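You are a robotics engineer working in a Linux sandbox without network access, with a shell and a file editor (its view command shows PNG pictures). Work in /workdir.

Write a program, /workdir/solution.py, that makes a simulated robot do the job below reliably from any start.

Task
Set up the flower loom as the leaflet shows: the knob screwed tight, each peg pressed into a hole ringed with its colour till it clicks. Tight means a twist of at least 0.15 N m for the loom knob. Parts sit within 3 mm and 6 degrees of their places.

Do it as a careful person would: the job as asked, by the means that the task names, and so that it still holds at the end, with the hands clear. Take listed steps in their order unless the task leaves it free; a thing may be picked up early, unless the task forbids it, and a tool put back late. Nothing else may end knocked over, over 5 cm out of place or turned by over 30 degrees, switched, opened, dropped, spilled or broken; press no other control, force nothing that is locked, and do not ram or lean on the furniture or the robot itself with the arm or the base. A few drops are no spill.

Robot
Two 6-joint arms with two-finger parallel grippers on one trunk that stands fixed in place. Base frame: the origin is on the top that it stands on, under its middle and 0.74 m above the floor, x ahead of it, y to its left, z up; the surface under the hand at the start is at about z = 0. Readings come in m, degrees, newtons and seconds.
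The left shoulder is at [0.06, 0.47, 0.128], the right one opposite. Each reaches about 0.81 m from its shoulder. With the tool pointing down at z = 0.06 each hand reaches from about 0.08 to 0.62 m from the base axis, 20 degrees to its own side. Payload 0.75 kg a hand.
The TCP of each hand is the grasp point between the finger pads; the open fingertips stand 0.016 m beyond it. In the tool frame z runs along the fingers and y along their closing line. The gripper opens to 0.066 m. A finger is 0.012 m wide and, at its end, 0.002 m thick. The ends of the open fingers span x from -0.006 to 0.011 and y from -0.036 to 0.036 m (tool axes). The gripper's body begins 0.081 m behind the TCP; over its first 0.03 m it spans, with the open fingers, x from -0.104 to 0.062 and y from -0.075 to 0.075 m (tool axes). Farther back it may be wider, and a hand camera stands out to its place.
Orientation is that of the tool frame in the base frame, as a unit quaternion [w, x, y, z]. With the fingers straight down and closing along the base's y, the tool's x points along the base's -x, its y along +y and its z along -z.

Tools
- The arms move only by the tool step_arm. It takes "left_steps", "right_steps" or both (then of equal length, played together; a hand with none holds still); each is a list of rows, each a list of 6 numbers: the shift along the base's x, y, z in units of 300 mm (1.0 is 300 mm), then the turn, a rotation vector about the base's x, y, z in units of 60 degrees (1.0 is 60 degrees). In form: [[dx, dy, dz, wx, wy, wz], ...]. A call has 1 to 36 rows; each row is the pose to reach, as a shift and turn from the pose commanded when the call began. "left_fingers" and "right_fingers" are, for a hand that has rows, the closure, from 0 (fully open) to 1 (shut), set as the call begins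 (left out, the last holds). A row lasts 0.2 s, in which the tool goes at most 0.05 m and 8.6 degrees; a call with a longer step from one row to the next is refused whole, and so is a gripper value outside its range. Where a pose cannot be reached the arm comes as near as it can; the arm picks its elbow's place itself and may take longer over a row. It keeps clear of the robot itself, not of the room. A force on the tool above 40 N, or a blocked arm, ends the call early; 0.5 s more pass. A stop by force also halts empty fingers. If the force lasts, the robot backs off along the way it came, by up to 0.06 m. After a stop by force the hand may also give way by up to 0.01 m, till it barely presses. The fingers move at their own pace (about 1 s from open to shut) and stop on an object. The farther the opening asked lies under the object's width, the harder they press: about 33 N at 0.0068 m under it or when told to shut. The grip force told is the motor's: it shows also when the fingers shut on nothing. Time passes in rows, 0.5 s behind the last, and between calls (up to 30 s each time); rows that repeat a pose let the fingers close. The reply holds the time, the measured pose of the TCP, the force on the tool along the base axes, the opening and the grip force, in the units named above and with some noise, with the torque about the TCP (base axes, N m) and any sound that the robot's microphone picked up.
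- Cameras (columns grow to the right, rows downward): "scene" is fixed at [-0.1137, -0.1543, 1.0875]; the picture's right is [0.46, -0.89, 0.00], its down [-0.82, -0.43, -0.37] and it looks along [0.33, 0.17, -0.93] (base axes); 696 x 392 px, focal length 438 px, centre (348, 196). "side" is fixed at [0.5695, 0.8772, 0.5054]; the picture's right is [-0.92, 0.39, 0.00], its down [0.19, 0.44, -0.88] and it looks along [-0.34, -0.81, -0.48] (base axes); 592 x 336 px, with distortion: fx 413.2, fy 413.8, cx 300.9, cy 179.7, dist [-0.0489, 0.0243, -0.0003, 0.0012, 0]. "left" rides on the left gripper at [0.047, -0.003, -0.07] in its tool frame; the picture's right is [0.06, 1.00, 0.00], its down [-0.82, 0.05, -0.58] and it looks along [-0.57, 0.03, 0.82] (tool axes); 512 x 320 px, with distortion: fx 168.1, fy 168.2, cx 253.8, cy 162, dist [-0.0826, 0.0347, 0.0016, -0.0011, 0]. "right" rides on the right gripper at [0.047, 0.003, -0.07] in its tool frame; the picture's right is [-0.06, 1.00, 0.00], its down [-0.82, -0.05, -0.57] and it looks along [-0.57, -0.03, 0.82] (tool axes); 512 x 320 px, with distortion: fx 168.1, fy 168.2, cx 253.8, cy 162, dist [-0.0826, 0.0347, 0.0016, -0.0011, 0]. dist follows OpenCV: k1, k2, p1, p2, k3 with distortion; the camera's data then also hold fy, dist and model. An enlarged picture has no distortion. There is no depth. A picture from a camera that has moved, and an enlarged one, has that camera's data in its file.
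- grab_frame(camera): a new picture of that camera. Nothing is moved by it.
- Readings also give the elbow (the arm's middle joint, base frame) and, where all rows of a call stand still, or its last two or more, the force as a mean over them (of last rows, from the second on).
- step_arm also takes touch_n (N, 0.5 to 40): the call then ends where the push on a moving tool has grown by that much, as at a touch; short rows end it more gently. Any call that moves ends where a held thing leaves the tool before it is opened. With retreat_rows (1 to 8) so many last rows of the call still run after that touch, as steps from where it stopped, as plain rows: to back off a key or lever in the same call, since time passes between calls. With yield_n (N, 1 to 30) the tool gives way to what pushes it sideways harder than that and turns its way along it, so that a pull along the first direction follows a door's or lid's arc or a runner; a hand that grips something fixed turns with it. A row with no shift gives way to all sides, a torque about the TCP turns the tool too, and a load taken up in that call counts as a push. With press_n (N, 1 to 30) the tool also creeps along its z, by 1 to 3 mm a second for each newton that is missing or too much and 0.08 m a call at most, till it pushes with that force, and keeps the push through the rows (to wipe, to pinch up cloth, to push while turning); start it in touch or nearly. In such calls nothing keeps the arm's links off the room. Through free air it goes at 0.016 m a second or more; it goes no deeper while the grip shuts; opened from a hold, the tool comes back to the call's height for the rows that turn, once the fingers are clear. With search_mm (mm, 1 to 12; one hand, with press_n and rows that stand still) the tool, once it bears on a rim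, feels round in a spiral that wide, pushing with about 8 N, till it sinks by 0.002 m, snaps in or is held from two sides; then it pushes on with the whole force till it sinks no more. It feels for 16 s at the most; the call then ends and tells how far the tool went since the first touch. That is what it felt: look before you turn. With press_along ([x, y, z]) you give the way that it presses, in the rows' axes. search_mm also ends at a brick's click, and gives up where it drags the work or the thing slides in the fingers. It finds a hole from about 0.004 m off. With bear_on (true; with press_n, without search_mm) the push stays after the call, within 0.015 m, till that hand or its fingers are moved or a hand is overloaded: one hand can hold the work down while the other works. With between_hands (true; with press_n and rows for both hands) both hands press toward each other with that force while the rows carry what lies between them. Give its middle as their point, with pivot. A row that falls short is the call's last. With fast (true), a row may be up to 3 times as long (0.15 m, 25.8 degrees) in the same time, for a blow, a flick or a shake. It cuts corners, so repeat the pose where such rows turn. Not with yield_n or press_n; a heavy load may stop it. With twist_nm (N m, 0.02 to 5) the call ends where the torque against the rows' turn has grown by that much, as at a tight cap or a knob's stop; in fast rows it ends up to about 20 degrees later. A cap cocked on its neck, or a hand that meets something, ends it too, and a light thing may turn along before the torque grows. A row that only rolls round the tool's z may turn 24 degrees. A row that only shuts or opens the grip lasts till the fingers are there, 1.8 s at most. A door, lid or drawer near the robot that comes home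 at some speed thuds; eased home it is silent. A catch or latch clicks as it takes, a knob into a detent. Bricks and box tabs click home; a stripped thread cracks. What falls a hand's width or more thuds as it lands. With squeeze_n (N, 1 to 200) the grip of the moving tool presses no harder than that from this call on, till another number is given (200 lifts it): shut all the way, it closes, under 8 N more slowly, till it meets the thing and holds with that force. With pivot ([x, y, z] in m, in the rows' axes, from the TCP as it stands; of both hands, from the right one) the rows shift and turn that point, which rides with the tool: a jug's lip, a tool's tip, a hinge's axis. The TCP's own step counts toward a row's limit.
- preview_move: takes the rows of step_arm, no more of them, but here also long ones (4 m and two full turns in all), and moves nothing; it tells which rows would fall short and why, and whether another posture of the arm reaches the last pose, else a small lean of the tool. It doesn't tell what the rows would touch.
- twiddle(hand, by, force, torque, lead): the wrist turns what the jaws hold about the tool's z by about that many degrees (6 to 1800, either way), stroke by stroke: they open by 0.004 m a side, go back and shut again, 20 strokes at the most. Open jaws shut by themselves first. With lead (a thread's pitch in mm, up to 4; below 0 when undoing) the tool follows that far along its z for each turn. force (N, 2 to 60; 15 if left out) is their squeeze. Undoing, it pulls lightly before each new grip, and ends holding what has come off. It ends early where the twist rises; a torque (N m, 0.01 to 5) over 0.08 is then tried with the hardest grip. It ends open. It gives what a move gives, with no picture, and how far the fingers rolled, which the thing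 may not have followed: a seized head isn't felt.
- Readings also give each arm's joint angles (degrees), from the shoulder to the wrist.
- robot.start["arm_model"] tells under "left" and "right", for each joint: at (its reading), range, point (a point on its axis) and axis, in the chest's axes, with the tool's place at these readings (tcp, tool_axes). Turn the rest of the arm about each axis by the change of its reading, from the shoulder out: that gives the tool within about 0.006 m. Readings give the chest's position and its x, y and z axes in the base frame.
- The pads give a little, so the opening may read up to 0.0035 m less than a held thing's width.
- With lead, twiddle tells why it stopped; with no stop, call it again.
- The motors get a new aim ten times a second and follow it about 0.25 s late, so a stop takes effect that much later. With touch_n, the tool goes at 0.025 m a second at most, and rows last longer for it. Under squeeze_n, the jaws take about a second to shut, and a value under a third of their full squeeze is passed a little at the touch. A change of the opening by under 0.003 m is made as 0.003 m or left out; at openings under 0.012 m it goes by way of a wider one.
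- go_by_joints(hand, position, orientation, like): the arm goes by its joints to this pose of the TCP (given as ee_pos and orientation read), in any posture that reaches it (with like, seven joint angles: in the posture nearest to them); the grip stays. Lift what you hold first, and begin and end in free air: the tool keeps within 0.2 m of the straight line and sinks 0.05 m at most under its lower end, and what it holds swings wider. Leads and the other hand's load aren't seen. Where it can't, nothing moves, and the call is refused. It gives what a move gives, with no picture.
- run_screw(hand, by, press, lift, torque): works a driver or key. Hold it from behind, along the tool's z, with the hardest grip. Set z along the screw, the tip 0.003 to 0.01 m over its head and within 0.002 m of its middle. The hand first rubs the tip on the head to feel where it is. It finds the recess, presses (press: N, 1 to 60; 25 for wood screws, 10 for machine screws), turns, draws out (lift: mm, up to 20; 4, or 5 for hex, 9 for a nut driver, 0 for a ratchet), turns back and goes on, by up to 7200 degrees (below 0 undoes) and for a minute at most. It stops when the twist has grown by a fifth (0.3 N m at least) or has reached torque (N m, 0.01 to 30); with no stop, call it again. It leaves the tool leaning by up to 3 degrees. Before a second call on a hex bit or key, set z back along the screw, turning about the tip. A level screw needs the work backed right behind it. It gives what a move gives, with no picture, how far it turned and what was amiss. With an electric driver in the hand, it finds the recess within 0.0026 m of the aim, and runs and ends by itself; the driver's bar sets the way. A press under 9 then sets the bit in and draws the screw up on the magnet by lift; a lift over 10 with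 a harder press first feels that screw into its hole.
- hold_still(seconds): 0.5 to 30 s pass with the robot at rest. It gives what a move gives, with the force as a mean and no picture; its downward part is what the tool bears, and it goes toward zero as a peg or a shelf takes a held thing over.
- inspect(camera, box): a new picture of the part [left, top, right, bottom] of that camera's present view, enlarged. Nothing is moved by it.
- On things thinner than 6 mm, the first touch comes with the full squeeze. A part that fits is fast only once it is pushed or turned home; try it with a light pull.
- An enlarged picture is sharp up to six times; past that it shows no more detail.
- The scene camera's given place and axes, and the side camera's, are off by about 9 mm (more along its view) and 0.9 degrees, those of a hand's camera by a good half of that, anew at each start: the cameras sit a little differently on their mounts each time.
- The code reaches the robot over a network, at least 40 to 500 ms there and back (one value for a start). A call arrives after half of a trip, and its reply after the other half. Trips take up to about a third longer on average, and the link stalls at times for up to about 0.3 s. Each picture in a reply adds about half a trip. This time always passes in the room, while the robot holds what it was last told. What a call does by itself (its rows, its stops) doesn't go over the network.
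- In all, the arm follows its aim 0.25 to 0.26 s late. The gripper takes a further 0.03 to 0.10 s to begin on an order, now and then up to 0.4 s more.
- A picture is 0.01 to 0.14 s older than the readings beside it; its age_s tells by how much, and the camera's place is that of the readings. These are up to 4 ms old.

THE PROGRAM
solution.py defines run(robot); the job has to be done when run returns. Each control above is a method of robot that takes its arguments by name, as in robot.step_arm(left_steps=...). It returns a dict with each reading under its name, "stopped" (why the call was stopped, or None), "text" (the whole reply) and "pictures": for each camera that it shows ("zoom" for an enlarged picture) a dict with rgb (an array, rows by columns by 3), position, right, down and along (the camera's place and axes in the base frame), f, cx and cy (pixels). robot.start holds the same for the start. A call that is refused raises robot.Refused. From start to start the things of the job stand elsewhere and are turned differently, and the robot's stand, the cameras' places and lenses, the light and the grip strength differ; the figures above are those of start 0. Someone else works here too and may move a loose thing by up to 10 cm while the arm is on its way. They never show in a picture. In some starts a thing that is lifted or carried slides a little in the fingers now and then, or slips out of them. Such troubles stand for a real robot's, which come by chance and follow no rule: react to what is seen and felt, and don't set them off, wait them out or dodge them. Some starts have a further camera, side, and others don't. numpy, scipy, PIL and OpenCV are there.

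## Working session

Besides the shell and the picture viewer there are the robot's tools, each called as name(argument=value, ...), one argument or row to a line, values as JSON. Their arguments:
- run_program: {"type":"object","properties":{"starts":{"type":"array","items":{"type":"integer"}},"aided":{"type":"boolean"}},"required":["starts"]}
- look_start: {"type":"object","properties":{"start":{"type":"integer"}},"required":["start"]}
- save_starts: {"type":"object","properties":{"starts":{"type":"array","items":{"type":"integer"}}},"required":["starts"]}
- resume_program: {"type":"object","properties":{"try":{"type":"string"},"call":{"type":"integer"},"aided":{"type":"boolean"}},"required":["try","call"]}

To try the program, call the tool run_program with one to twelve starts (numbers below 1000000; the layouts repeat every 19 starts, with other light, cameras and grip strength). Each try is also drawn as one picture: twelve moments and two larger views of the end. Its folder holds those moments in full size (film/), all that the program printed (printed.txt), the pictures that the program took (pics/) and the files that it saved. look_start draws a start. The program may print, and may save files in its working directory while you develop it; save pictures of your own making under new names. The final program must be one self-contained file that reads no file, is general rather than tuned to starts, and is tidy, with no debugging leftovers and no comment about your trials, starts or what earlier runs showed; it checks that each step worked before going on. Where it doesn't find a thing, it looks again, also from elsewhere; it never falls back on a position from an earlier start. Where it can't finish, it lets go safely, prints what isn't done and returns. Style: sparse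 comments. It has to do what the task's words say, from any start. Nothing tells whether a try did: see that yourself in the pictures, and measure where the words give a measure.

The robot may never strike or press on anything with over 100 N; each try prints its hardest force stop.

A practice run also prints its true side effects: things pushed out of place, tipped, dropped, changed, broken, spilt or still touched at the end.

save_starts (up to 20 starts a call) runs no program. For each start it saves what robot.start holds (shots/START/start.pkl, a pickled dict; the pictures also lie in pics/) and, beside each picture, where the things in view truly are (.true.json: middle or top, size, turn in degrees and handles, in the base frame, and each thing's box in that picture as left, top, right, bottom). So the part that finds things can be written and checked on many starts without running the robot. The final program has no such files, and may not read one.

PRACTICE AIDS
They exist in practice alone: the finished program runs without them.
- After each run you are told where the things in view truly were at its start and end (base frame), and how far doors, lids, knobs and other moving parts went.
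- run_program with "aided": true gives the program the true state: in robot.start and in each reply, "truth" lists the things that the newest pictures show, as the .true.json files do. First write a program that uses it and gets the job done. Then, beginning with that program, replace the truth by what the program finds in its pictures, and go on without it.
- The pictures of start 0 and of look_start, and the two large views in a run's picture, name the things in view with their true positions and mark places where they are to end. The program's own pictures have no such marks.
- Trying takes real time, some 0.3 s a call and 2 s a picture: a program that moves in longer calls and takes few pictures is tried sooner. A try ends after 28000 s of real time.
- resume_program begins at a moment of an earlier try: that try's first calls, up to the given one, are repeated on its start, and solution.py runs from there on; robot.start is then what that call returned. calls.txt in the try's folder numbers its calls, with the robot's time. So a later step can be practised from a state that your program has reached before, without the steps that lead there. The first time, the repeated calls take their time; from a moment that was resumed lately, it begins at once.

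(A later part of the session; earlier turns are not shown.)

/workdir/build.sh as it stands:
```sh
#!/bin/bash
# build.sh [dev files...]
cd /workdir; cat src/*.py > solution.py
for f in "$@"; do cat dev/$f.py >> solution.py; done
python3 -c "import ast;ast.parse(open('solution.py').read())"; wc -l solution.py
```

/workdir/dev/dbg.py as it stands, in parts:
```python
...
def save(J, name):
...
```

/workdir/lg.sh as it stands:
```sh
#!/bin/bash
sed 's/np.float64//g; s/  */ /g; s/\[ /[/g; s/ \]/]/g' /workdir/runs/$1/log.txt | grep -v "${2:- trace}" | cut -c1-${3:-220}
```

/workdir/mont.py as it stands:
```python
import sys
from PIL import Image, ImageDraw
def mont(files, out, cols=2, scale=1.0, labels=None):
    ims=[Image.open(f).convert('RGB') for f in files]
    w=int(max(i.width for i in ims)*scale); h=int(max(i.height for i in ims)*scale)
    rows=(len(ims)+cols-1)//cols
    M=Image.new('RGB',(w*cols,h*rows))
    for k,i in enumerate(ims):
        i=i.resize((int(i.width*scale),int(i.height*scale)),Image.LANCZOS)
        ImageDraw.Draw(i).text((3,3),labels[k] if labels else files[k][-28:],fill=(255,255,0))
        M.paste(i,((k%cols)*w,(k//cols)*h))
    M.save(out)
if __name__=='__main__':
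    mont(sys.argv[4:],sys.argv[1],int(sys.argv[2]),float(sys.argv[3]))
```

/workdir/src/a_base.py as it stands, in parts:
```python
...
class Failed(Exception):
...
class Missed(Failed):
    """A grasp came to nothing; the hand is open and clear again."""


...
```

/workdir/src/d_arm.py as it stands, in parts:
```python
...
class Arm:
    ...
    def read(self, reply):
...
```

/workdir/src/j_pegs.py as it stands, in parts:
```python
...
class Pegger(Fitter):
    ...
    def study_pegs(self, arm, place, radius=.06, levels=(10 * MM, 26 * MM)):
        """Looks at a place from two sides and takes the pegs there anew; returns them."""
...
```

```bash
cd /workdir && cat src/j_pegs.py src/k_run.py dev/dbg.py
```

```text
# ---------------------------------------------------------------- pegs

PIN, HEAD = 11 * MM, 4.5 * MM
LEANS = np.array([15, 25, 35, 43]) * DEG


def head_grasp(lean):
    """The hand, in the frame of a peg that it holds from behind by the head."""
    R = rot([0, -lean, 0])
    return pose(R, UP * HEAD - R @ (TIP - UP * 7.5 * MM))


def spun(T, x):
    """The same peg, with its frame's x towards that direction."""
    return pose(axes(x, T[:3, 2]), T[:3, 3])


def peg_grasps(P, lean):
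    """Ways to take a peg, as (drawback, hand's pose, opening, gap to the peg, kind); the drawbacks count like mm of room."""
    axis, ways = P[:3, 2], []
    if abs(axis[2]) > .7:
        top = P if axis[2] < 0 else PEG.at(PEG.middle(P), -axis)
        for yaw, opening in itertools.product(np.arange(12) * np.pi / 6, (26, 19)):
            ways.append((0, spun(top, polar(1, yaw)) @ head_grasp(lean), opening, opening / 2 - 6, 'head' if axis[2] < 0 else 'any'))
    if abs(axis[2]) < .85:
        down = axes(UP, axis)[:, 0] * -1
        for flip, roll, lean, s, depth, (opening, aside) in itertools.product(
                (1, -1), (0, 12, -12, 25, -25), (0, 15, -15, 30, -30), (25, 22.5, 16, 30), (4.5, 3),
                ((24, 0), (18, 0), (14, 0), (18, 2.5), (18, -2.5), (13, .7), (13, -.7))):
            R = axes(-axis * flip, rot(axis * roll * DEG) @ down)
            tip = apply(P, UP * s * MM) + R @ [0, aside * MM, depth * MM]
            R = R @ rot([0, lean * DEG, 0])
            fit = flip > 0 and 22 < s < 26 and lean > -20
            drawback = abs(roll) / 25 + abs(lean) / 25 + abs(s - 25) / 8 + (4.5 - depth) / 2 + abs(aside) / 5 + (0 if fit else 2.5)
            ways.append((drawback, pose(R, tip - R @ TIP), opening, opening / 2 - abs(aside) - 4.4, 'shaft' if fit else 'any'))
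        for flip, lean, aside, opening in itertools.product((1, -1), (0, 15, -15, 28, -28), (0, 2, -2), (60, 54)):
            R = axes(np.cross(axis * flip, down), down) @ rot([0, lean * DEG, 0])
            tip = PEG.middle(P) + R @ [aside * MM, 0, 4 * MM]
            ways.append((3 + abs(lean) / 25 + abs(aside) / 4, pose(R, tip - R @ TIP), opening, opening / 2 - 24, 'ends'))
    return ways


class Pegger(Fitter):
    def holes(self, colour):
        """The empty holes of a colour, as (wheel, number)."""
        return [(wheel, k) for wheel in self.wheels for k in np.flatnonzero(wheel.tints == colour) if (wheel, k) not in self.seated]

    def peg_seat(self, hole, yaw=0.):
        wheel, k = hole
        return pose(rot(UP * yaw) @ DOWN, apply(self.wheels[wheel].T, wheel.holes[k]) + UP * (PEG.length - PIN))

    def plan_hole(self, arm, colour, grasps):
        """An empty hole, the peg's turn in it and the number of the first of the grasps that serves."""
        blocks = self.obstacles()
        for hole in sorted(self.holes(colour), key=lambda hole: dist(self.peg_seat(hole)[:2, 3], arm.shoulder[:2])):
            facing = np.arctan2(*(self.peg_seat(hole)[:3, 3] - arm.shoulder)[1::-1])
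            for margin, (k, G), swing in itertools.product((9 * DEG, 3 * DEG), enumerate(grasps), (0, 20, -20, 40, -40, 70, -70)):
                T = self.peg_seat(hole, facing + swing * DEG) @ G
                if all(arm.ik(shifted(T, UP * h), margin) is not None for h in (0, .06)) and clearance(hand_at(T, 24 * MM), blocks) > 3 * MM:
                    return hole, facing + swing * DEG, k
        raise Failed(f'the {arm.name} hand cannot reach a {colour} hole')

    def lean_for(self, arm, colour):
        return LEANS[self.plan_hole(arm, colour, [head_grasp(lean) for lean in LEANS])[2]]

    def study_pegs(self, arm, place, radius=.06, levels=(10 * MM, 26 * MM)):
        """Looks at a place from two sides and takes the pegs there anew; returns them."""
        views = self.views_round(arm, place, radius, 2, 24 * DEG, .1 + radius)
        if len(views) < 2:
            raise Failed(f'the {arm.name} hand has no room to look at {np.round(place, 2)}')
        self.trays = [fit_tray(T, views) for T in self.trays]
        inside = lambda point: all(view.shows(point, 14 * MM * view.scale(point)) for view in views)
        old, new = [peg for peg in self.pegs if inside(peg.middle)], []
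        self.pegs = [peg for peg in self.pegs if peg not in old]
        for colour in COLOURS:
            known = sorted((peg for peg in old if peg.colour == colour), key=lambda peg: dist(peg.middle, place))
            shots = self.peg_shots(views, colour, self.pegs)
            for T in find_pegs(shots, (.02, .02, .01, 1, .4), [peg.T for peg in known], levels):
                peg = Thing(PEG, T, colour)
                peg.tries = max([other.tries for other in known if dist(other.middle, peg.middle) < .02], default=0)
                new += [peg] * (inside(peg.middle) or all(dist(other.middle, peg.middle) > .02 for other in self.pegs if other.colour == colour))
        note('pegs', *[f'{p.colour} {p.middle * 1e3} {p.T[:3, 2] * 100}' for p in new], 'before', len(old))
        self.pegs += new
        return new

    def trace_peg(self, peg, T, views, give, reaches=(6 * MM, 2 * MM)):
        shots = self.peg_shots(views, peg.colour, [other for other in self.pegs if other is not peg])
        T, overlap = PEG.trace(T, shots, give, reaches)
        if overlap < .55:
            raise Failed(f'a {peg.colour} peg is not where it should be')
        return T

    def peg_in_hand(self, arm, view=None):
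        self.check_hold(arm)
        view = view or arm.look(PEG.middle(arm.T @ arm.grip), .03)
        T = self.trace_peg(arm.held, arm.T @ arm.grip, [view], (2 * MM, 2 * MM, 2 * MM, .15, .15), (8 * MM, 2 * MM))
        note('peg in hand', arm.name, apply(arm.grip, UP * HEAD) * 1e3, arm.grip[:3, 2] * 100, '->', apply(inv(arm.T) @ T, UP * HEAD) * 1e3, (inv(arm.T) @ T)[:3, 2] * 100)
        arm.grip = inv(arm.T) @ T

    def plan_peg(self, arm, peg):
        """The grasp with the most room for the fingers; loose pegs nearby give way a little."""
        close = lambda blocks: [block for block in blocks if block.gaps(peg.middle[None])[0] < .2]
        loose = close(block for other in self.pegs if other is not peg for block in other.blocks())
        floors = close(block for block in self.grounds() if block.half[0] > .1)
        firm = close(block for block in self.room() + self.grounds() + [b for t in self.things() if t not in self.pegs for b in t.blocks()]
                     if block not in floors and not (block.half[0] > .1 and block.middle[2] < 0))
        rng, best = np.random.default_rng(peg.tries), (-np.inf,)
        lean = self.lean_for(arm, peg.colour) if abs(peg.T[2, 2]) > .7 else 0
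        ways = [(drawback + rng.uniform(0, .8 * (peg.tries - 1)), *way) for drawback, *way in peg_grasps(peg.T, lean)]
        for drawback, G, opening, gap, kind in sorted(ways, key=lambda way: way[0] - min(way[3], 4)):
            if min(gap, 4) - drawback <= best[0]:
                break
            balls = hand_at(G, opening * MM)
            room = min(gap, 4, clearance(balls, firm) / MM, clearance(balls, loose) / MM + 1, 3 * clearance(balls, floors) / MM + 7)
            if room - drawback > best[0] and all(arm.ik(T, 4 * DEG) is not None for T in (G, backed(G, .045), shifted(G, UP * .05))):
                best = room - drawback, G, opening * MM, kind, room, drawback
        if best[0] < -12:
            raise Failed(f'a {peg.colour} peg is out of reach')
        note('plan', best[3], best[2] * 1e3, best[4:], 'tool z', best[1][:3, 2] * 100)
        return best[1:4]

    def take_peg(self, arm, peg):
        """Takes up a peg; returns the kind of grasp."""
        G, opening, kind = self.plan_peg(arm, peg)
        self.move(arm, backed(G, .04), opening=opening, rest=3)
        T = self.trace_peg(peg, peg.T, [arm.look(peg.middle, .035)], (4 * MM, 4 * MM, .5 * MM, .1, .02))
        note('hover', (PEG.middle(T) - peg.middle) * 1e3, T[:3, 2] * 100)
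        G, peg.T = T @ inv(peg.T) @ G, T
        widths = dict(shaft=(5, 12.5), head=(6, 13), ends=(42, 50), any=(3, 13))[kind]
        self.take(arm, peg, G, opening, widths, 14 * MM, 1.3 * MM if opening > 20 * MM else .9 * MM, 14 if kind == 'ends' else 200)
        arm.line(shifted(arm.T, (-peg.T[:3, 2] if kind == 'head' else UP) * .04), .06)
        self.check_hold(arm)
        return kind

    def free_spots(self, arm):
        """Places on the table or a tray with nothing near them, the nearest first."""
        patch = np.vstack([polar(r, np.arange(12) * np.pi / 6, 3 * MM) for r in (8 * MM, 20 * MM, 32 * MM, 42 * MM)])
        blocks = self.obstacles()
        spots = np.array(list(itertools.product(np.arange(.06, .5, .02), np.arange(.1, .46, .02) * arm.side, (0, 6 * MM))))
        for spot in sorted(spots, key=lambda spot: dist(spot, arm.T[:3, 3])):
            gaps = np.min([block.gaps(spot + patch) for block in blocks], 0)
            if .24 < dist(spot[:2], arm.shoulder[:2]) < .5 and gaps.min() > 0 and gaps.max() < 6 * MM:
                yield spot

    def lay_down(self, arm):
        """Lays the held peg on a free spot."""
        axis = arm.grip[:3, 2]
        lean = min(np.arange(-40, 41, 2) * DEG, key=lambda lean: abs((rot([0, lean, 0]) @ axis)[2]) + abs(lean) / 20)
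        for spot, swing in itertools.product(itertools.islice(self.free_spots(arm), 12), (0, 60, -60, 120, -120, 180)):
            T = pose(rot(UP * (np.arctan2(*(spot - arm.shoulder)[1::-1]) + swing * DEG)) @ DOWN @ rot([0, lean, 0]))
            balls = np.vstack([hand_at(T, arm.width), np.c_[apply(T @ arm.grip, PEG.balls[:, :3]), PEG.balls[:, 3]]])
            T = shifted(T, spot - PEG.middle(T @ arm.grip) * [1, 1, 0] + UP * (MM - (balls[:, 2] - balls[:, 3]).min()))
            if arm.ik(T) is not None and self.fits(arm, shifted(T, UP * .04), .015, self.obstacles()) is not None:
                self.move(arm, shifted(T, UP * .04))
                arm.glide(shifted(T, UP * .012))
                arm.line(T, .03)
                return self.release(arm, min(arm.width + 14 * MM, OPEN))
        raise Failed('there is no free spot for a peg')

    def meetings(self, giver, lean):
        """Poses of the peg in which it can pass from hand to hand, the best first."""
        taker, key = self.other(giver), (giver.name, lean)
        if key not in self.known_meetings:
            options = []
            for x, y, z, yaw, dip, spin in itertools.product((.18, .26, .34), (.02, .1, .18), (.13, .17), range(0, 141, 20),
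                                                             (20, 35, 50, 65), (-50, -25, 0, 25, 50)):
                axis = polar(np.cos(dip * DEG), yaw * DEG * giver.side, -np.sin(dip * DEG))
                P = pose(rot(axis * spin * DEG) @ axes(-UP, axis), np.array([x, y * giver.side, z]) - axis * 25 * MM)
                postures = [giver.ik(P @ pose(axes([0, 0, -1], [1, 0, 0]), UP * 25 * MM)), taker.ik(P @ head_grasp(lean))]
                if all(q is not None and q[4] > 38 * DEG for q in postures):
                    cost = sum(.5 * abs(q[3]) + .2 * abs(q[5]) + .5 * abs(q[4] - 80 * DEG) + 30 * (arm.stretch(q) - .37) ** 2 for arm, q in zip((giver, taker), postures))
                    options.append((cost + 8 * z - 5 * min(dist(P[:2, 3], self.base[:2, 3]), .17), P))
            self.known_meetings[key] = [P for _, P in sorted(options, key=lambda option: option[0])]
        return self.known_meetings[key]

    def plan_meeting(self, giver, lean):
        taker, blocks = self.other(giver), self.obstacles()
        grip = spun(giver.grip, UP)
        for P in self.meetings(giver, lean):
            T, G = P @ inv(grip), P @ head_grasp(lean)
            given = [self.fits(giver, backed(T, gap), .02, blocks) for gap in (0, .04)]
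            taken = [self.fits(taker, backed(G, gap), .02, blocks) for gap in (-.005, .045)]
            if all(q is not None and q[4] > 30 * DEG for q in given + taken):
                if between(giver.balls(given[0])[HAND_BODY], taker.balls(taken[0])[HAND_BODY]) > 10 * MM:
                    return T
        raise Failed('the hands cannot meet')

    def pass_peg(self, giver):
        """The other hand takes the peg, which this one holds by its shaft, by the head."""
        taker, peg = self.other(giver), giver.held
        lean = self.lean_for(taker, peg.colour)
        self.move(giver, self.plan_meeting(giver, lean), rest=3)
        self.peg_in_hand(giver)
        if abs(giver.grip[0, 2]) < .75 or apply(inv(giver.grip), TIP - UP * 4.5 * MM)[2] < 20 * MM:
            raise Failed('a peg lies badly in the fingers')
        peg.T = giver.T @ spun(giver.grip, UP)
        self.move(taker, backed(peg.T @ head_grasp(lean), .045), opening=26 * MM, rest=3)
        views = []
        for gap, give in ((.02, .008), (None, .003)):
            views.append(taker.look(peg.middle, .03))
            for side in (1, -1):
                views[-1].hidden |= views[-1].hull(hand_at(giver.T, giver.width)[(HAND[:, 4] == side) & (HAND[:, 2] > -.03), :3] + peg.T[:3, 3] - (giver.T @ giver.grip)[:3, 3])
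            T = self.trace_peg(peg, peg.T, views, (give, give, give, .04, .04), (12 * MM, 5 * MM, 2 * MM) if gap else (3 * MM, 1.5 * MM))
            note('taker sees', apply(inv(peg.T), T[:3, 3]) * 1e3, peg.T[:3, :3].T @ T[:3, 2] * 100)
            peg.T = T
            if gap:
                taker.glide(backed(peg.T @ head_grasp(lean), gap), rest=3)
        self.take(taker, peg, peg.T @ head_grasp(lean), 26 * MM, (6, 13), 9 * MM, lead=False)
        giver.held = None
        giver.fingers(26 * MM)
        giver.line(backed(giver.T, .04))
        return taker

    def press_in(self, arm, T, forces):
        """Pushes the hand down to T, harder and harder till there is a click."""
        q = arm.polished(arm.ik(T, DEG), T)
        for force in forces:
            if 'snap' in arm.heard:
                break
            arm.lean(q, -force * UP, rest=3)
            note('  press', force, (arm.T - T)[:3, 3] * 1e3, arm.force, arm.width * 1e3, arm.heard)
        return 'snap' in arm.heard

    def seat_peg(self, arm):
        peg = arm.held
        self.peg_in_hand(arm)
        if arm.grip[2, 2] < .6:
            raise Failed('a peg lies badly in the fingers')
        hole, yaw, _ = self.plan_hole(arm, peg.colour, [inv(spun(arm.grip, [1, 0, 0]))])
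        over = lambda height: shifted(self.peg_seat(hole, yaw), UP * (PIN + height)) @ inv(spun(arm.grip, [1, 0, 0]))
        self.move(arm, over(.047), rest=3)
        self.follow_loom(arm.look(apply(self.peg_seat(hole), UP * PEG.length), .07))
        arm.glide(over(.022), .06, rest=3)
        view = arm.look(apply(self.peg_seat(hole), UP * 18 * MM), .045)
        self.follow_loom(view, .8)
        self.peg_in_hand(arm, view)
        seat, arm.grip, arm.heard = self.peg_seat(hole, yaw), spun(arm.grip, [1, 0, 0]), ''
        self.set_on(arm, seat, PIN, UP * PEG.length, [3 * MM], GROPING[:7], 5 * MM)
        T = shifted(arm.T, UP * (seat - arm.T @ arm.grip)[2, 3])
        clicked = self.press_in(arm, T, (7, 12, 17, 22))
        note('seated', hole[0].name, hole[1], clicked, (apply(arm.T @ arm.grip, UP * PEG.length) - apply(seat, UP * PEG.length)) * 1e3)
        self.release(arm, 24 * MM)
        if not clicked:
            raise Failed('a peg did not click')
        peg.T = seat
        self.pegs.remove(peg)
        self.seated[hole] = peg

    def fit_peg(self, colour):
        """Puts in one peg of that colour; one that lies awkwardly is first laid down elsewhere."""
        for _ in range(8):
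            loose = [peg for peg in self.pegs if peg.colour == colour]
            if not loose:
                break
            place = min(loose, key=lambda peg: (peg.tries, -peg.middle[2])).middle
            arm = self.by_reach(place)[0]
            found = [peg for peg in self.study_pegs(arm, place) if peg.colour == colour and dist(peg.middle, place) < .025]
            if not found:
                continue
            peg = min(found, key=lambda peg: dist(peg.middle, place))
            peg.tries += 1
            try:
                kind = self.take_peg(arm, peg)
            except Missed:
                continue
            if kind in ('head', 'shaft'):
                return self.seat_peg(arm if kind == 'head' else self.pass_peg(arm))
            self.lay_down(arm)
            peg.tries = 0
        raise Failed(f'no loose {colour} peg was found that can be taken')


# ---------------------------------------------------------------- the job

class Job(Pegger):
    def missing(self):
        count = lambda colour: sum(peg.colour == colour for peg in [*self.pegs, *self.seated.values()])
        return self.knob is None or any(count(colour) < 4 for colour in COLOURS)

    def look_round(self):
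        """Takes stock of the table; looks from more places while something is missing."""
        tried = [(peg.middle, peg.tries) for peg in self.pegs]
        views = [] if self.calibrated else self.prepare()
        self.calibrated = True
        for places in SURVEYS:
            if not views or places is not SURVEYS[0]:
                views += [view for arm in self.arms for view in self.survey(arm, places)]
            try:
                self.take_stock(views)
            except Failed:
                if places is SURVEYS[-1]:
                    raise
                continue
            if self.mounted:
                arm = self.by_reach(self.base[:3, 3])[0]
                self.study_loom(arm)
                self.study_pegs(arm, self.base[:3, 3] + UP * WHEEL_TOP, .13, (WHEEL_TOP + 6 * MM, PLATE_TOP + 6 * MM, 6 * MM))
            if not self.missing():
                break
        for peg in self.pegs:
            peg.tries = max([tries for middle, tries in tried if dist(middle, peg.middle) < .015], default=0)
        note('stock', [sum(p.colour == c for p in self.pegs) for c in COLOURS], self.knob and self.knob.middle * 1e3)
        self.unsure = False

    def check_pegs(self):
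        """Looks whether every peg still stands in its hole."""
        views = self.study_loom(self.by_reach(self.base[:3, 3])[0])
        for hole, peg in list(self.seated.items()):
            shares = [PEG.overlap(shifted(peg.T, UP * PIN), [(view, view.mask(peg.colour))]) for view in views]
            note('check', hole[0].name, hole[1], np.array(shares) * 100)
            if max(shares) < .35:
                del self.seated[hole]
                raise Failed(f'a {peg.colour} peg is not in its hole')
        self.checked = True

    def steps(self):
        """What is still to do, in the leaflet's order."""
        steps = [(f'put on the {wheel.name}', self.mount_wheel, wheel) for wheel in (RING, DISC) if self.wheels.get(wheel) not in self.mounted]
        steps += [('put on the knob', self.set_knob)] * (self.knob not in self.mounted)
        steps += [('screw the knob tight', self.tighten_knob)] * (not self.tight)
        for colour in COLOURS:
            done = sum(peg.colour == colour for peg in self.seated.values())
            steps += [(f'press in {colour} peg {k + 1}', self.fit_peg, colour) for k in range(done, 4)]
        return steps + [('check the pegs', self.check_pegs)] * (not self.checked)

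    def put_back(self, arm):
        if arm.held.part is PEG:
            return self.lay_down(arm)
        T = arm.held.T @ inv(arm.grip)
        self.move(arm, shifted(T, UP * .05), speed=.1)
        arm.glide(shifted(T, UP * .015))
        arm.line(T, .03)
        self.release(arm, 44 * MM)

    def set_down_here(self, arm):
        """Lowers the hand till it meets something, and lets go."""
        T = arm.T
        while arm.T[2, 3] < T[2, 3] + 7 * MM and T[2, 3] > .02 and arm.straight(shifted(T, -UP * 8 * MM)):
            T = shifted(T, -UP * 8 * MM)
            arm.line(T, .04)
        self.release(arm, min(arm.width + 14 * MM, OPEN))

    def withdraw(self, arm):
        if arm.held:
            arm.fingers(0)
            arm.held = arm.held if arm.width > arm.clasp / 2 else None
        if not arm.held:
            arm.fingers(min(arm.width + 12 * MM, OPEN), squeeze_n=200)
        ways = [shifted(arm.T, UP * .04), backed(arm.T, .04)]
        for T in ways if arm.held else ways[::-1]:
            if not arm.parked and arm.straight(T):
                return arm.line(T, .06)

    def clear_hands(self):
        """Puts down what the hands hold, and takes them out of the way."""
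        holding = lambda action: lambda arm: arm.held and action(arm)
        for action in (self.withdraw, holding(self.put_back), holding(self.set_down_here), self.park):
            for arm in sorted(self.arms, key=lambda arm: bool(arm.held)):
                try:
                    action(arm)
                except (Failed, self.robot.Refused) as trouble:
                    print(f'While clearing the hands: {trouble}.')

    def work(self):
        failures = Counter()
        while self.steps():
            name, action, *what = self.steps()[0]
            try:
                if self.unsure:
                    self.look_round()
                note('STEP', name)
                action(*what)
                checkpoint(self, name)
            except Exception as trouble:
                print(f'Could not {name} yet: {trouble}.')
                explain(trouble)
                failures[name] += 1
                self.unsure = True
                self.clear_hands()
                if failures[name] == 6:
                    return
        self.clear_hands()


def run(robot):
    job = Job(robot)
    job.work()
    undone = [name for name, *_ in job.steps()]
    print('Not done: ' + '; '.join(undone) + '.' if undone else 'The loom is set up.')
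import pickle, time, os, json
from PIL import Image
np.set_printoptions(suppress=True, linewidth=200, precision=1)
_LOG = None
def log(*a):
    global _LOG
    if _LOG is None: _LOG = open('log.txt', 'w')
    print(*a, file=_LOG, flush=True)
def dump(name, obj):
    pickle.dump(obj, open(name + '.pkl', 'wb'))
def vdump(v):
    return dict(rgb=v.rgb, f=v.f, cx=v.centre[0], cy=v.centre[1], T=v.T, q=v.q, arm=v.arm.name if v.arm else None, hidden=v.hidden)
_R = None
def note(*a):
    log('%6.1f' % (_R.t if _R else 0), *[np.round(x, 2) if isinstance(x, (float, np.floating)) else x for x in a])
class Tap:
    def __init__(s, robot):
        global _R
        s.r, s.t, s.n, s.start, s.Refused = robot, 0, 0, robot.start, robot.Refused; _R = s
    def __getattr__(s, k):
        def f(**kw):
            out = getattr(s.r, k)(**kw); s.n += 1; s.t = out.get('t', s.t)
            if out.get('stopped'): note('STOPPED', k, out['stopped'])
            return out
        return f
_CL = ('Arm', 'View', 'Thing', 'Bench', 'Fitter', 'Pegger', 'Job')
def _blank(c): return object.__new__(c)
def save(J, name):
    r = J.robot
    for o in [J] + J.arms: o.robot = None
    class P(pickle.Pickler):
        def persistent_id(s, o):
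            if isinstance(o, (Wheel, Solid)): return 'part:' + o.name
            if isinstance(o, type) and o.__name__ in _CL: return 'class:' + o.__name__
            if o is _blank: return 'class:_blank'
        def reducer_override(s, o):
            if type(o).__name__ in _CL:
                d = dict(o.__dict__)
                if '_scores' in d: d['_scores'] = None
                return _blank, (type(o),), d
            return NotImplemented
    with open(name + '.pkl', 'wb') as f: P(f).dump(J)
    for o in [J] + J.arms: o.robot = r
    note('saved', name, 'call', r.n if r else None)
def restore(path, robot):
    G = globals()
    class U(pickle.Unpickler):
        def persistent_load(s, k):
            t, n = k.split(':')
            return G[n.upper()] if t == 'part' else G.get('Job', G['Pegger']) if n in ('Bench', 'Fitter', 'Pegger') else G[n]
    J = U(open(path, 'rb')).load()
    for o in [J] + J.arms: o.robot = robot
    J.__dict__ = {**dict(known_meetings={}, strokes=0, unsure=False, calibrated=True, tight=False, checked=False), **J.__dict__}
    for t in J.things():
        t.tries = getattr(t, 'tries', 0)
    return J

import traceback
def explain(e):
    note('FAILED', repr(e))
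    if not isinstance(e, Failed): log(traceback.format_exc())
    if STOP_AT_FAILURE: raise SystemExit
def checkpoint(J, name):
    J.sightings = J.tips = None
    save(J, name.replace('press in ', '').replace(' peg ', '').replace('put on the ', '').replace(' ', '_'))
    if name == LAST: raise SystemExit
STOP_AT_FAILURE, LAST = False, None
_run = globals().get('run')
def run(robot):
    try: _run(Tap(robot))
    except SystemExit: pass
def resumed(path, last=None, stop=False):
    def run(robot):
        global LAST, STOP_AT_FAILURE
        LAST, STOP_AT_FAILURE = last, stop
        try: restore('/workdir/runs/' + path + '.pkl', Tap(robot)).work()
        except SystemExit: pass
    return run
```

```bash
cd /workdir && ./lg.sh 023_start0 | tail -25; python3 mont.py v/a.png 3 1 runs/023_start0/pics/402_zoom.png runs/023_start0/pics/404_zoom.png runs/023_start0/pics/406_zoom.png; ls runs/023_start0 runs/023_start0/film
```

```text
 556.9 pegs purple [301.8 242.3 11.8] [0.9 -100. 1.] before 1
 556.9 plan ends 60.0 (4, 3.5) tool z [0. -1. -100.]
 561.5 hover [0.4 0.5 -0.3] [0.5 -100. 1.2]
 568.9 take peg [0. -0.6 -0.7] width 46.7 [-0.5 1. -0.6]
 586.9 pegs purple [340.5 259.7 11.5] [-59.1 -80.6 -1.3] before 1
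 586.9 plan shaft 24.0 (4, 0.0) tool z [0.8 1.1 -100.]
 592.3 hover [-0.3 -0.3 0.3] [-59.4 -80.4 -2.4]
 598.4 take peg [-0.6 -1.1 -0.8] width 7.8 [-0.5 -1.6 -0.5]
 608.1 peg in hand left [24.1 1.5 11.] [-100. 0.5 -0.2] -> [24.8 0. 11.1] [-100. -0.9 -0.1]
 612.4 taker sees [-3.1 -0.8 -1.4] [-2.9 0.2 100.]
 614.9 taker sees [-0.9 -0. 1.2] [1.2 0.3 100.]
 622.3 take peg [-0.5 -0.4 0.8] width 10.5 [-0.6 -0.4 1.3]
 625.5 peg in hand right [3.5 0.4 6.2] [26.2 0. 96.5] -> [5.1 -0. 5.3] [24.8 0.6 96.9]
 628.1 follow [-0.4 -0. -0.6 -0.1 -0. -0.]
 630.3 follow [0.2 -0.3 -0.1 -0. 0. 0.]
 630.3 peg in hand right [5.1 -0. 5.3] [24.8 0.6 96.9] -> [4.9 0.1 8.2] [27.1 -0.1 96.3]
 633.7 set_on 3.0 [0.8 2.7 9.1] [1.9 3.5 10.5] 
 638.6 set_on 3.0 [-0.3 1.2 4.9] [-0.9 0. 6.1] 
 640.6 press 7 [0.1 -0.4 -1.3] [0.2 0.4 11.2] 10.5 heard: snap
 640.6 seated disc 4 True [-0.4 0.5 -1.3]
 644.9 saved purple2 call 171
 644.9 STEP press in purple peg 3
 652.7 pegs purple [557. -349.2 6.8] [-39.5 91.6 6.9] before 1
 652.7 plan shaft 24.0 (4, 0.0) tool z [-2.7 6.3 -99.8]
 657.0 FAILED Failed('a purple peg is not where it should be')
runs/023_start0:
calls.txt
film
film.png
log.txt
pics
printed.txt
purple1.pkl
purple2.pkl
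screw_the_knob_tight.pkl
solution.py

runs/023_start0/film:
00_314s.png
01_332s.png
02_374s.png
03_394s.png
04_416s.png
05_439s.png
06_490s.png
07_517s.png
08_544s.png
09_574s.png
10_641s.png
11_657s.png
```

View /workdir/v/a.png

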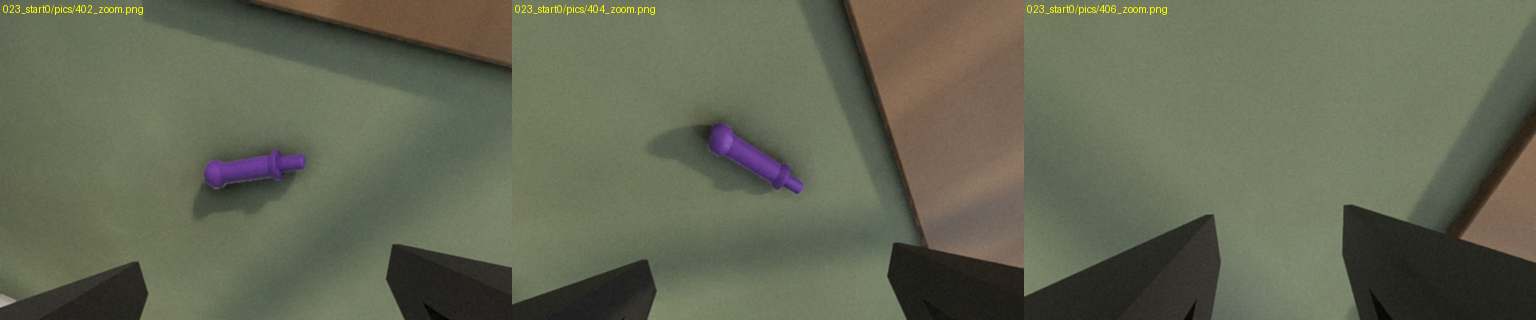

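```bash
cd /workdir && python3 mont.py v/a.png 3 0.9 runs/023_start0/film/{00*,05*,07*,08*,09*,10*,11*}; cat runs/023_start0/printed.txt | tail; tail -12 runs/023_start0/calls.txt | cut -c1-200
```

```text
Could not press in purple peg 3 yet: a purple peg is not where it should be.
350 636.9 s step_arm
351 638.6 s step_arm
352 640.6 s step_arm
353 641.8 s step_arm
354 643.3 s step_arm
355 644.9 s step_arm
356 649.4 s step_arm
357 649.4 s inspect
358 652.7 s step_arm
359 652.8 s inspect
360 657.0 s step_arm
361 657.1 s inspect
```

View /workdir/v/a.png

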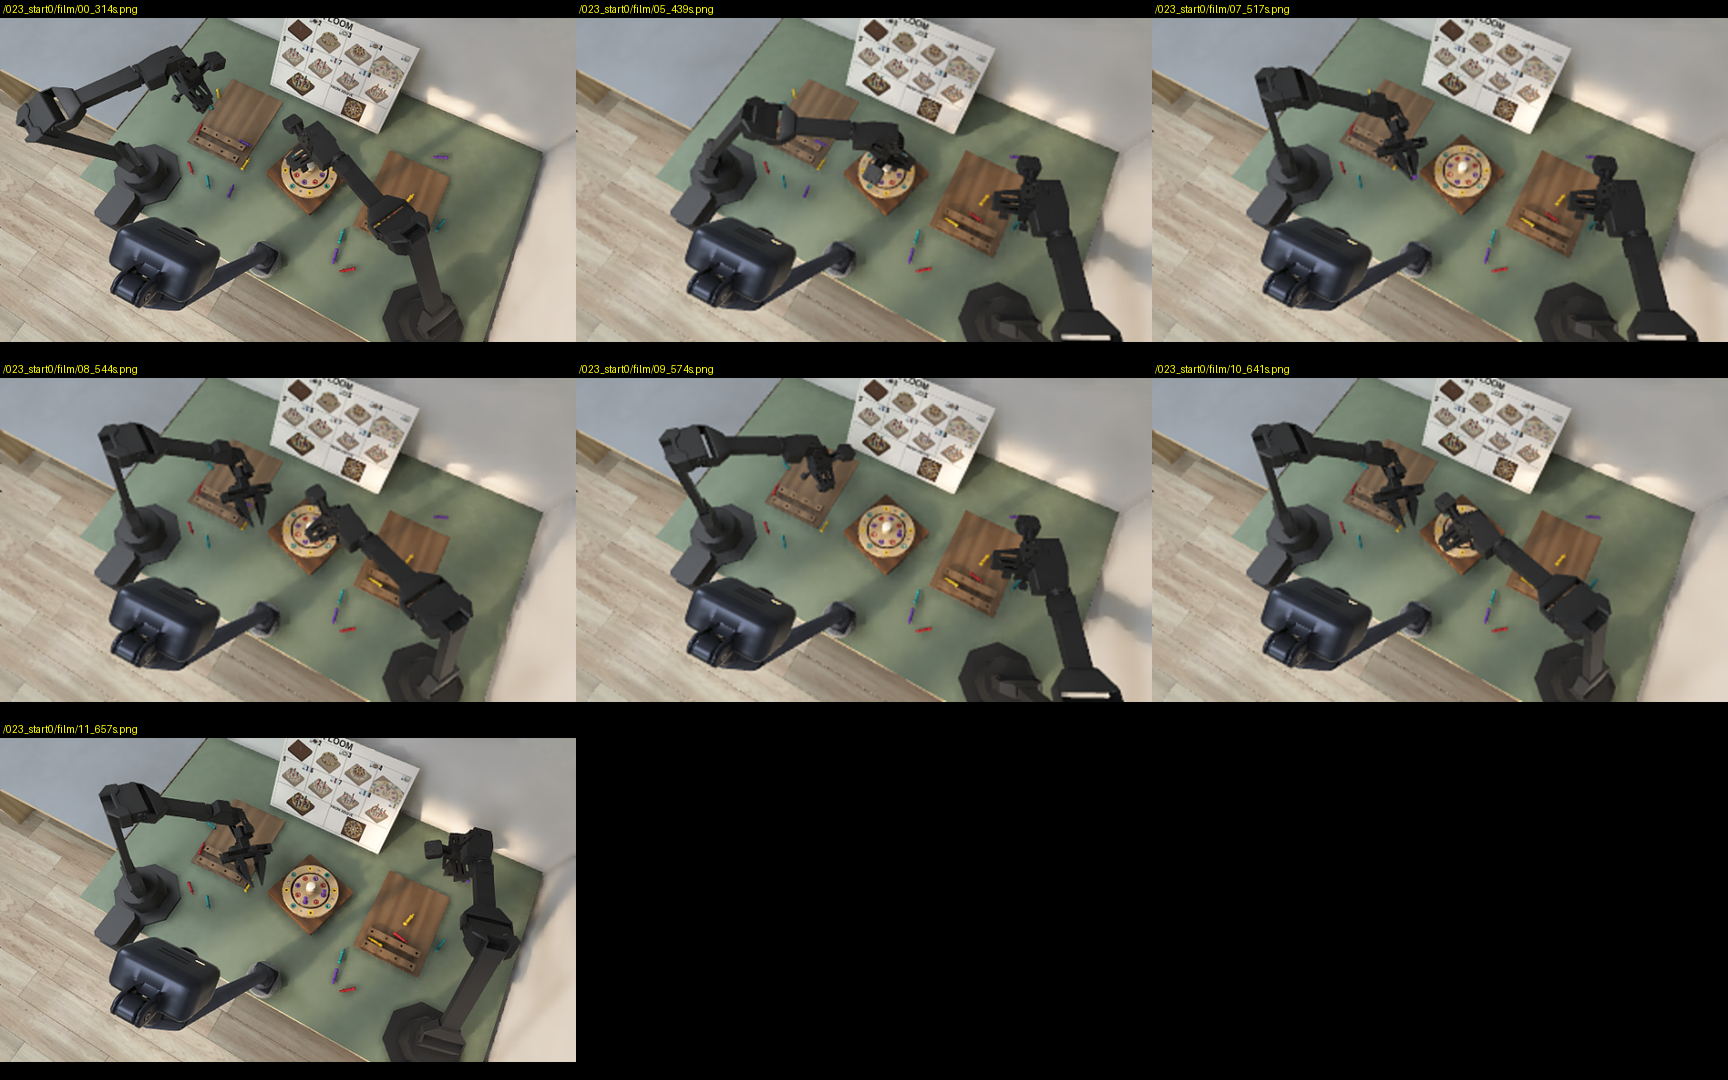

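```bash
cd /workdir && python3 -c "
from PIL import Image
import glob
fs=sorted(glob.glob('runs/023_start0/film/*'))
W=Image.new('RGB',(1600,1200))
for k,i in enumerate((10,11)):
    im=Image.open(fs[i]); print(im.size)
    W.paste(im.crop((440,80,600,200)).resize((400,300),Image.LANCZOS),(400*k,0))
for k,i in enumerate(range(12)):
    im=Image.open(fs[i])
    W.paste(im.crop((180,60,340,220)).resize((300,300),Image.LANCZOS),(400*(k%4),300+300*(k//4)))
W.save('v/a.png')"
```

```text
(640, 400)
(640, 400)
```

View /workdir/v/a.png

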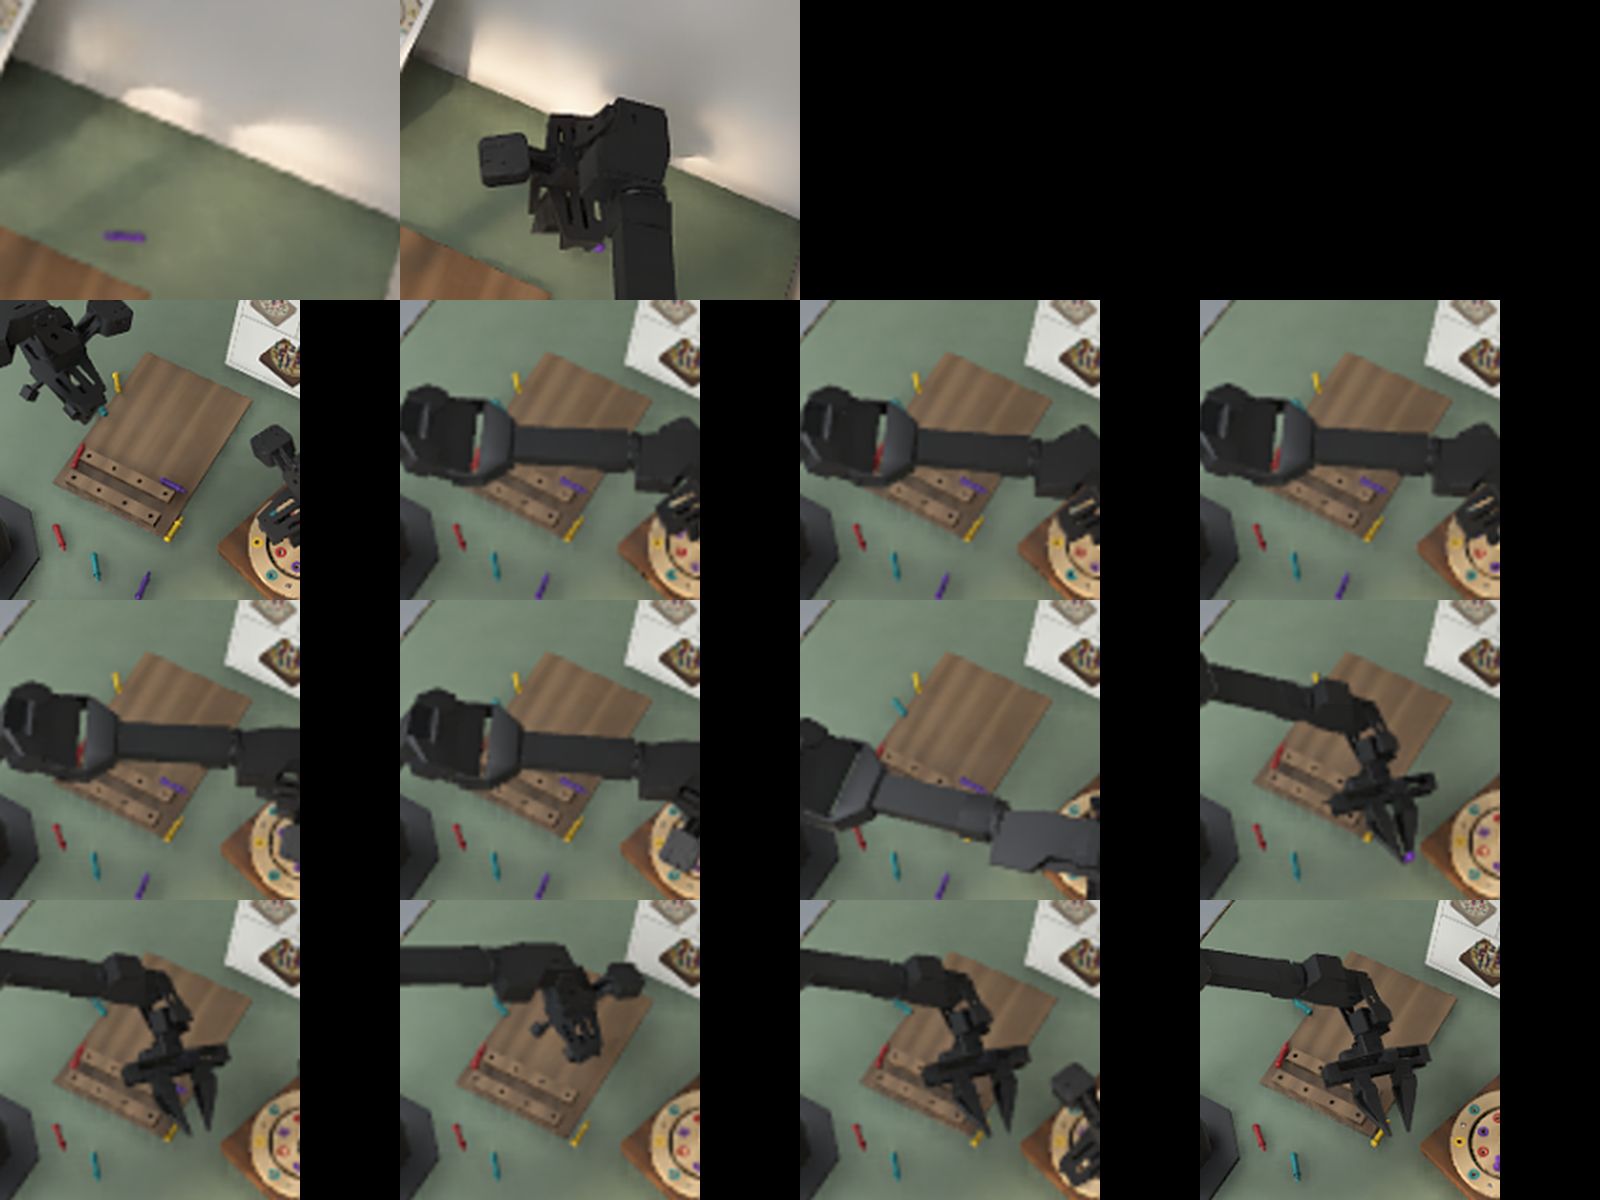

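```bash
cd /workdir && python3 - <<'E'
import re
p='src/j_pegs.py'; s=open(p).read()
s=s.replace("""        if overlap < .55:
            raise Failed(f'a {peg.colour} peg is not where it should be')""","""        if overlap < .55:
            raise Missed(f'a {peg.colour} peg is not where it should be')""")
s=s.replace("""            if not found:
                continue
            peg = min(found""","""            if not found:
                self.study_pegs(arm, place, .13)
                continue
            peg = min(found""")
open(p,'w').write(s)
p='src/a_base.py'; s=open(p).read()
s=s.replace('"""A grasp came to nothing; the hand is open and clear again."""','"""A thing was not where the hand or its camera sought it."""')
open(p,'w').write(s)
E
./build.sh dbg
```

```text
2079 solution.py
```

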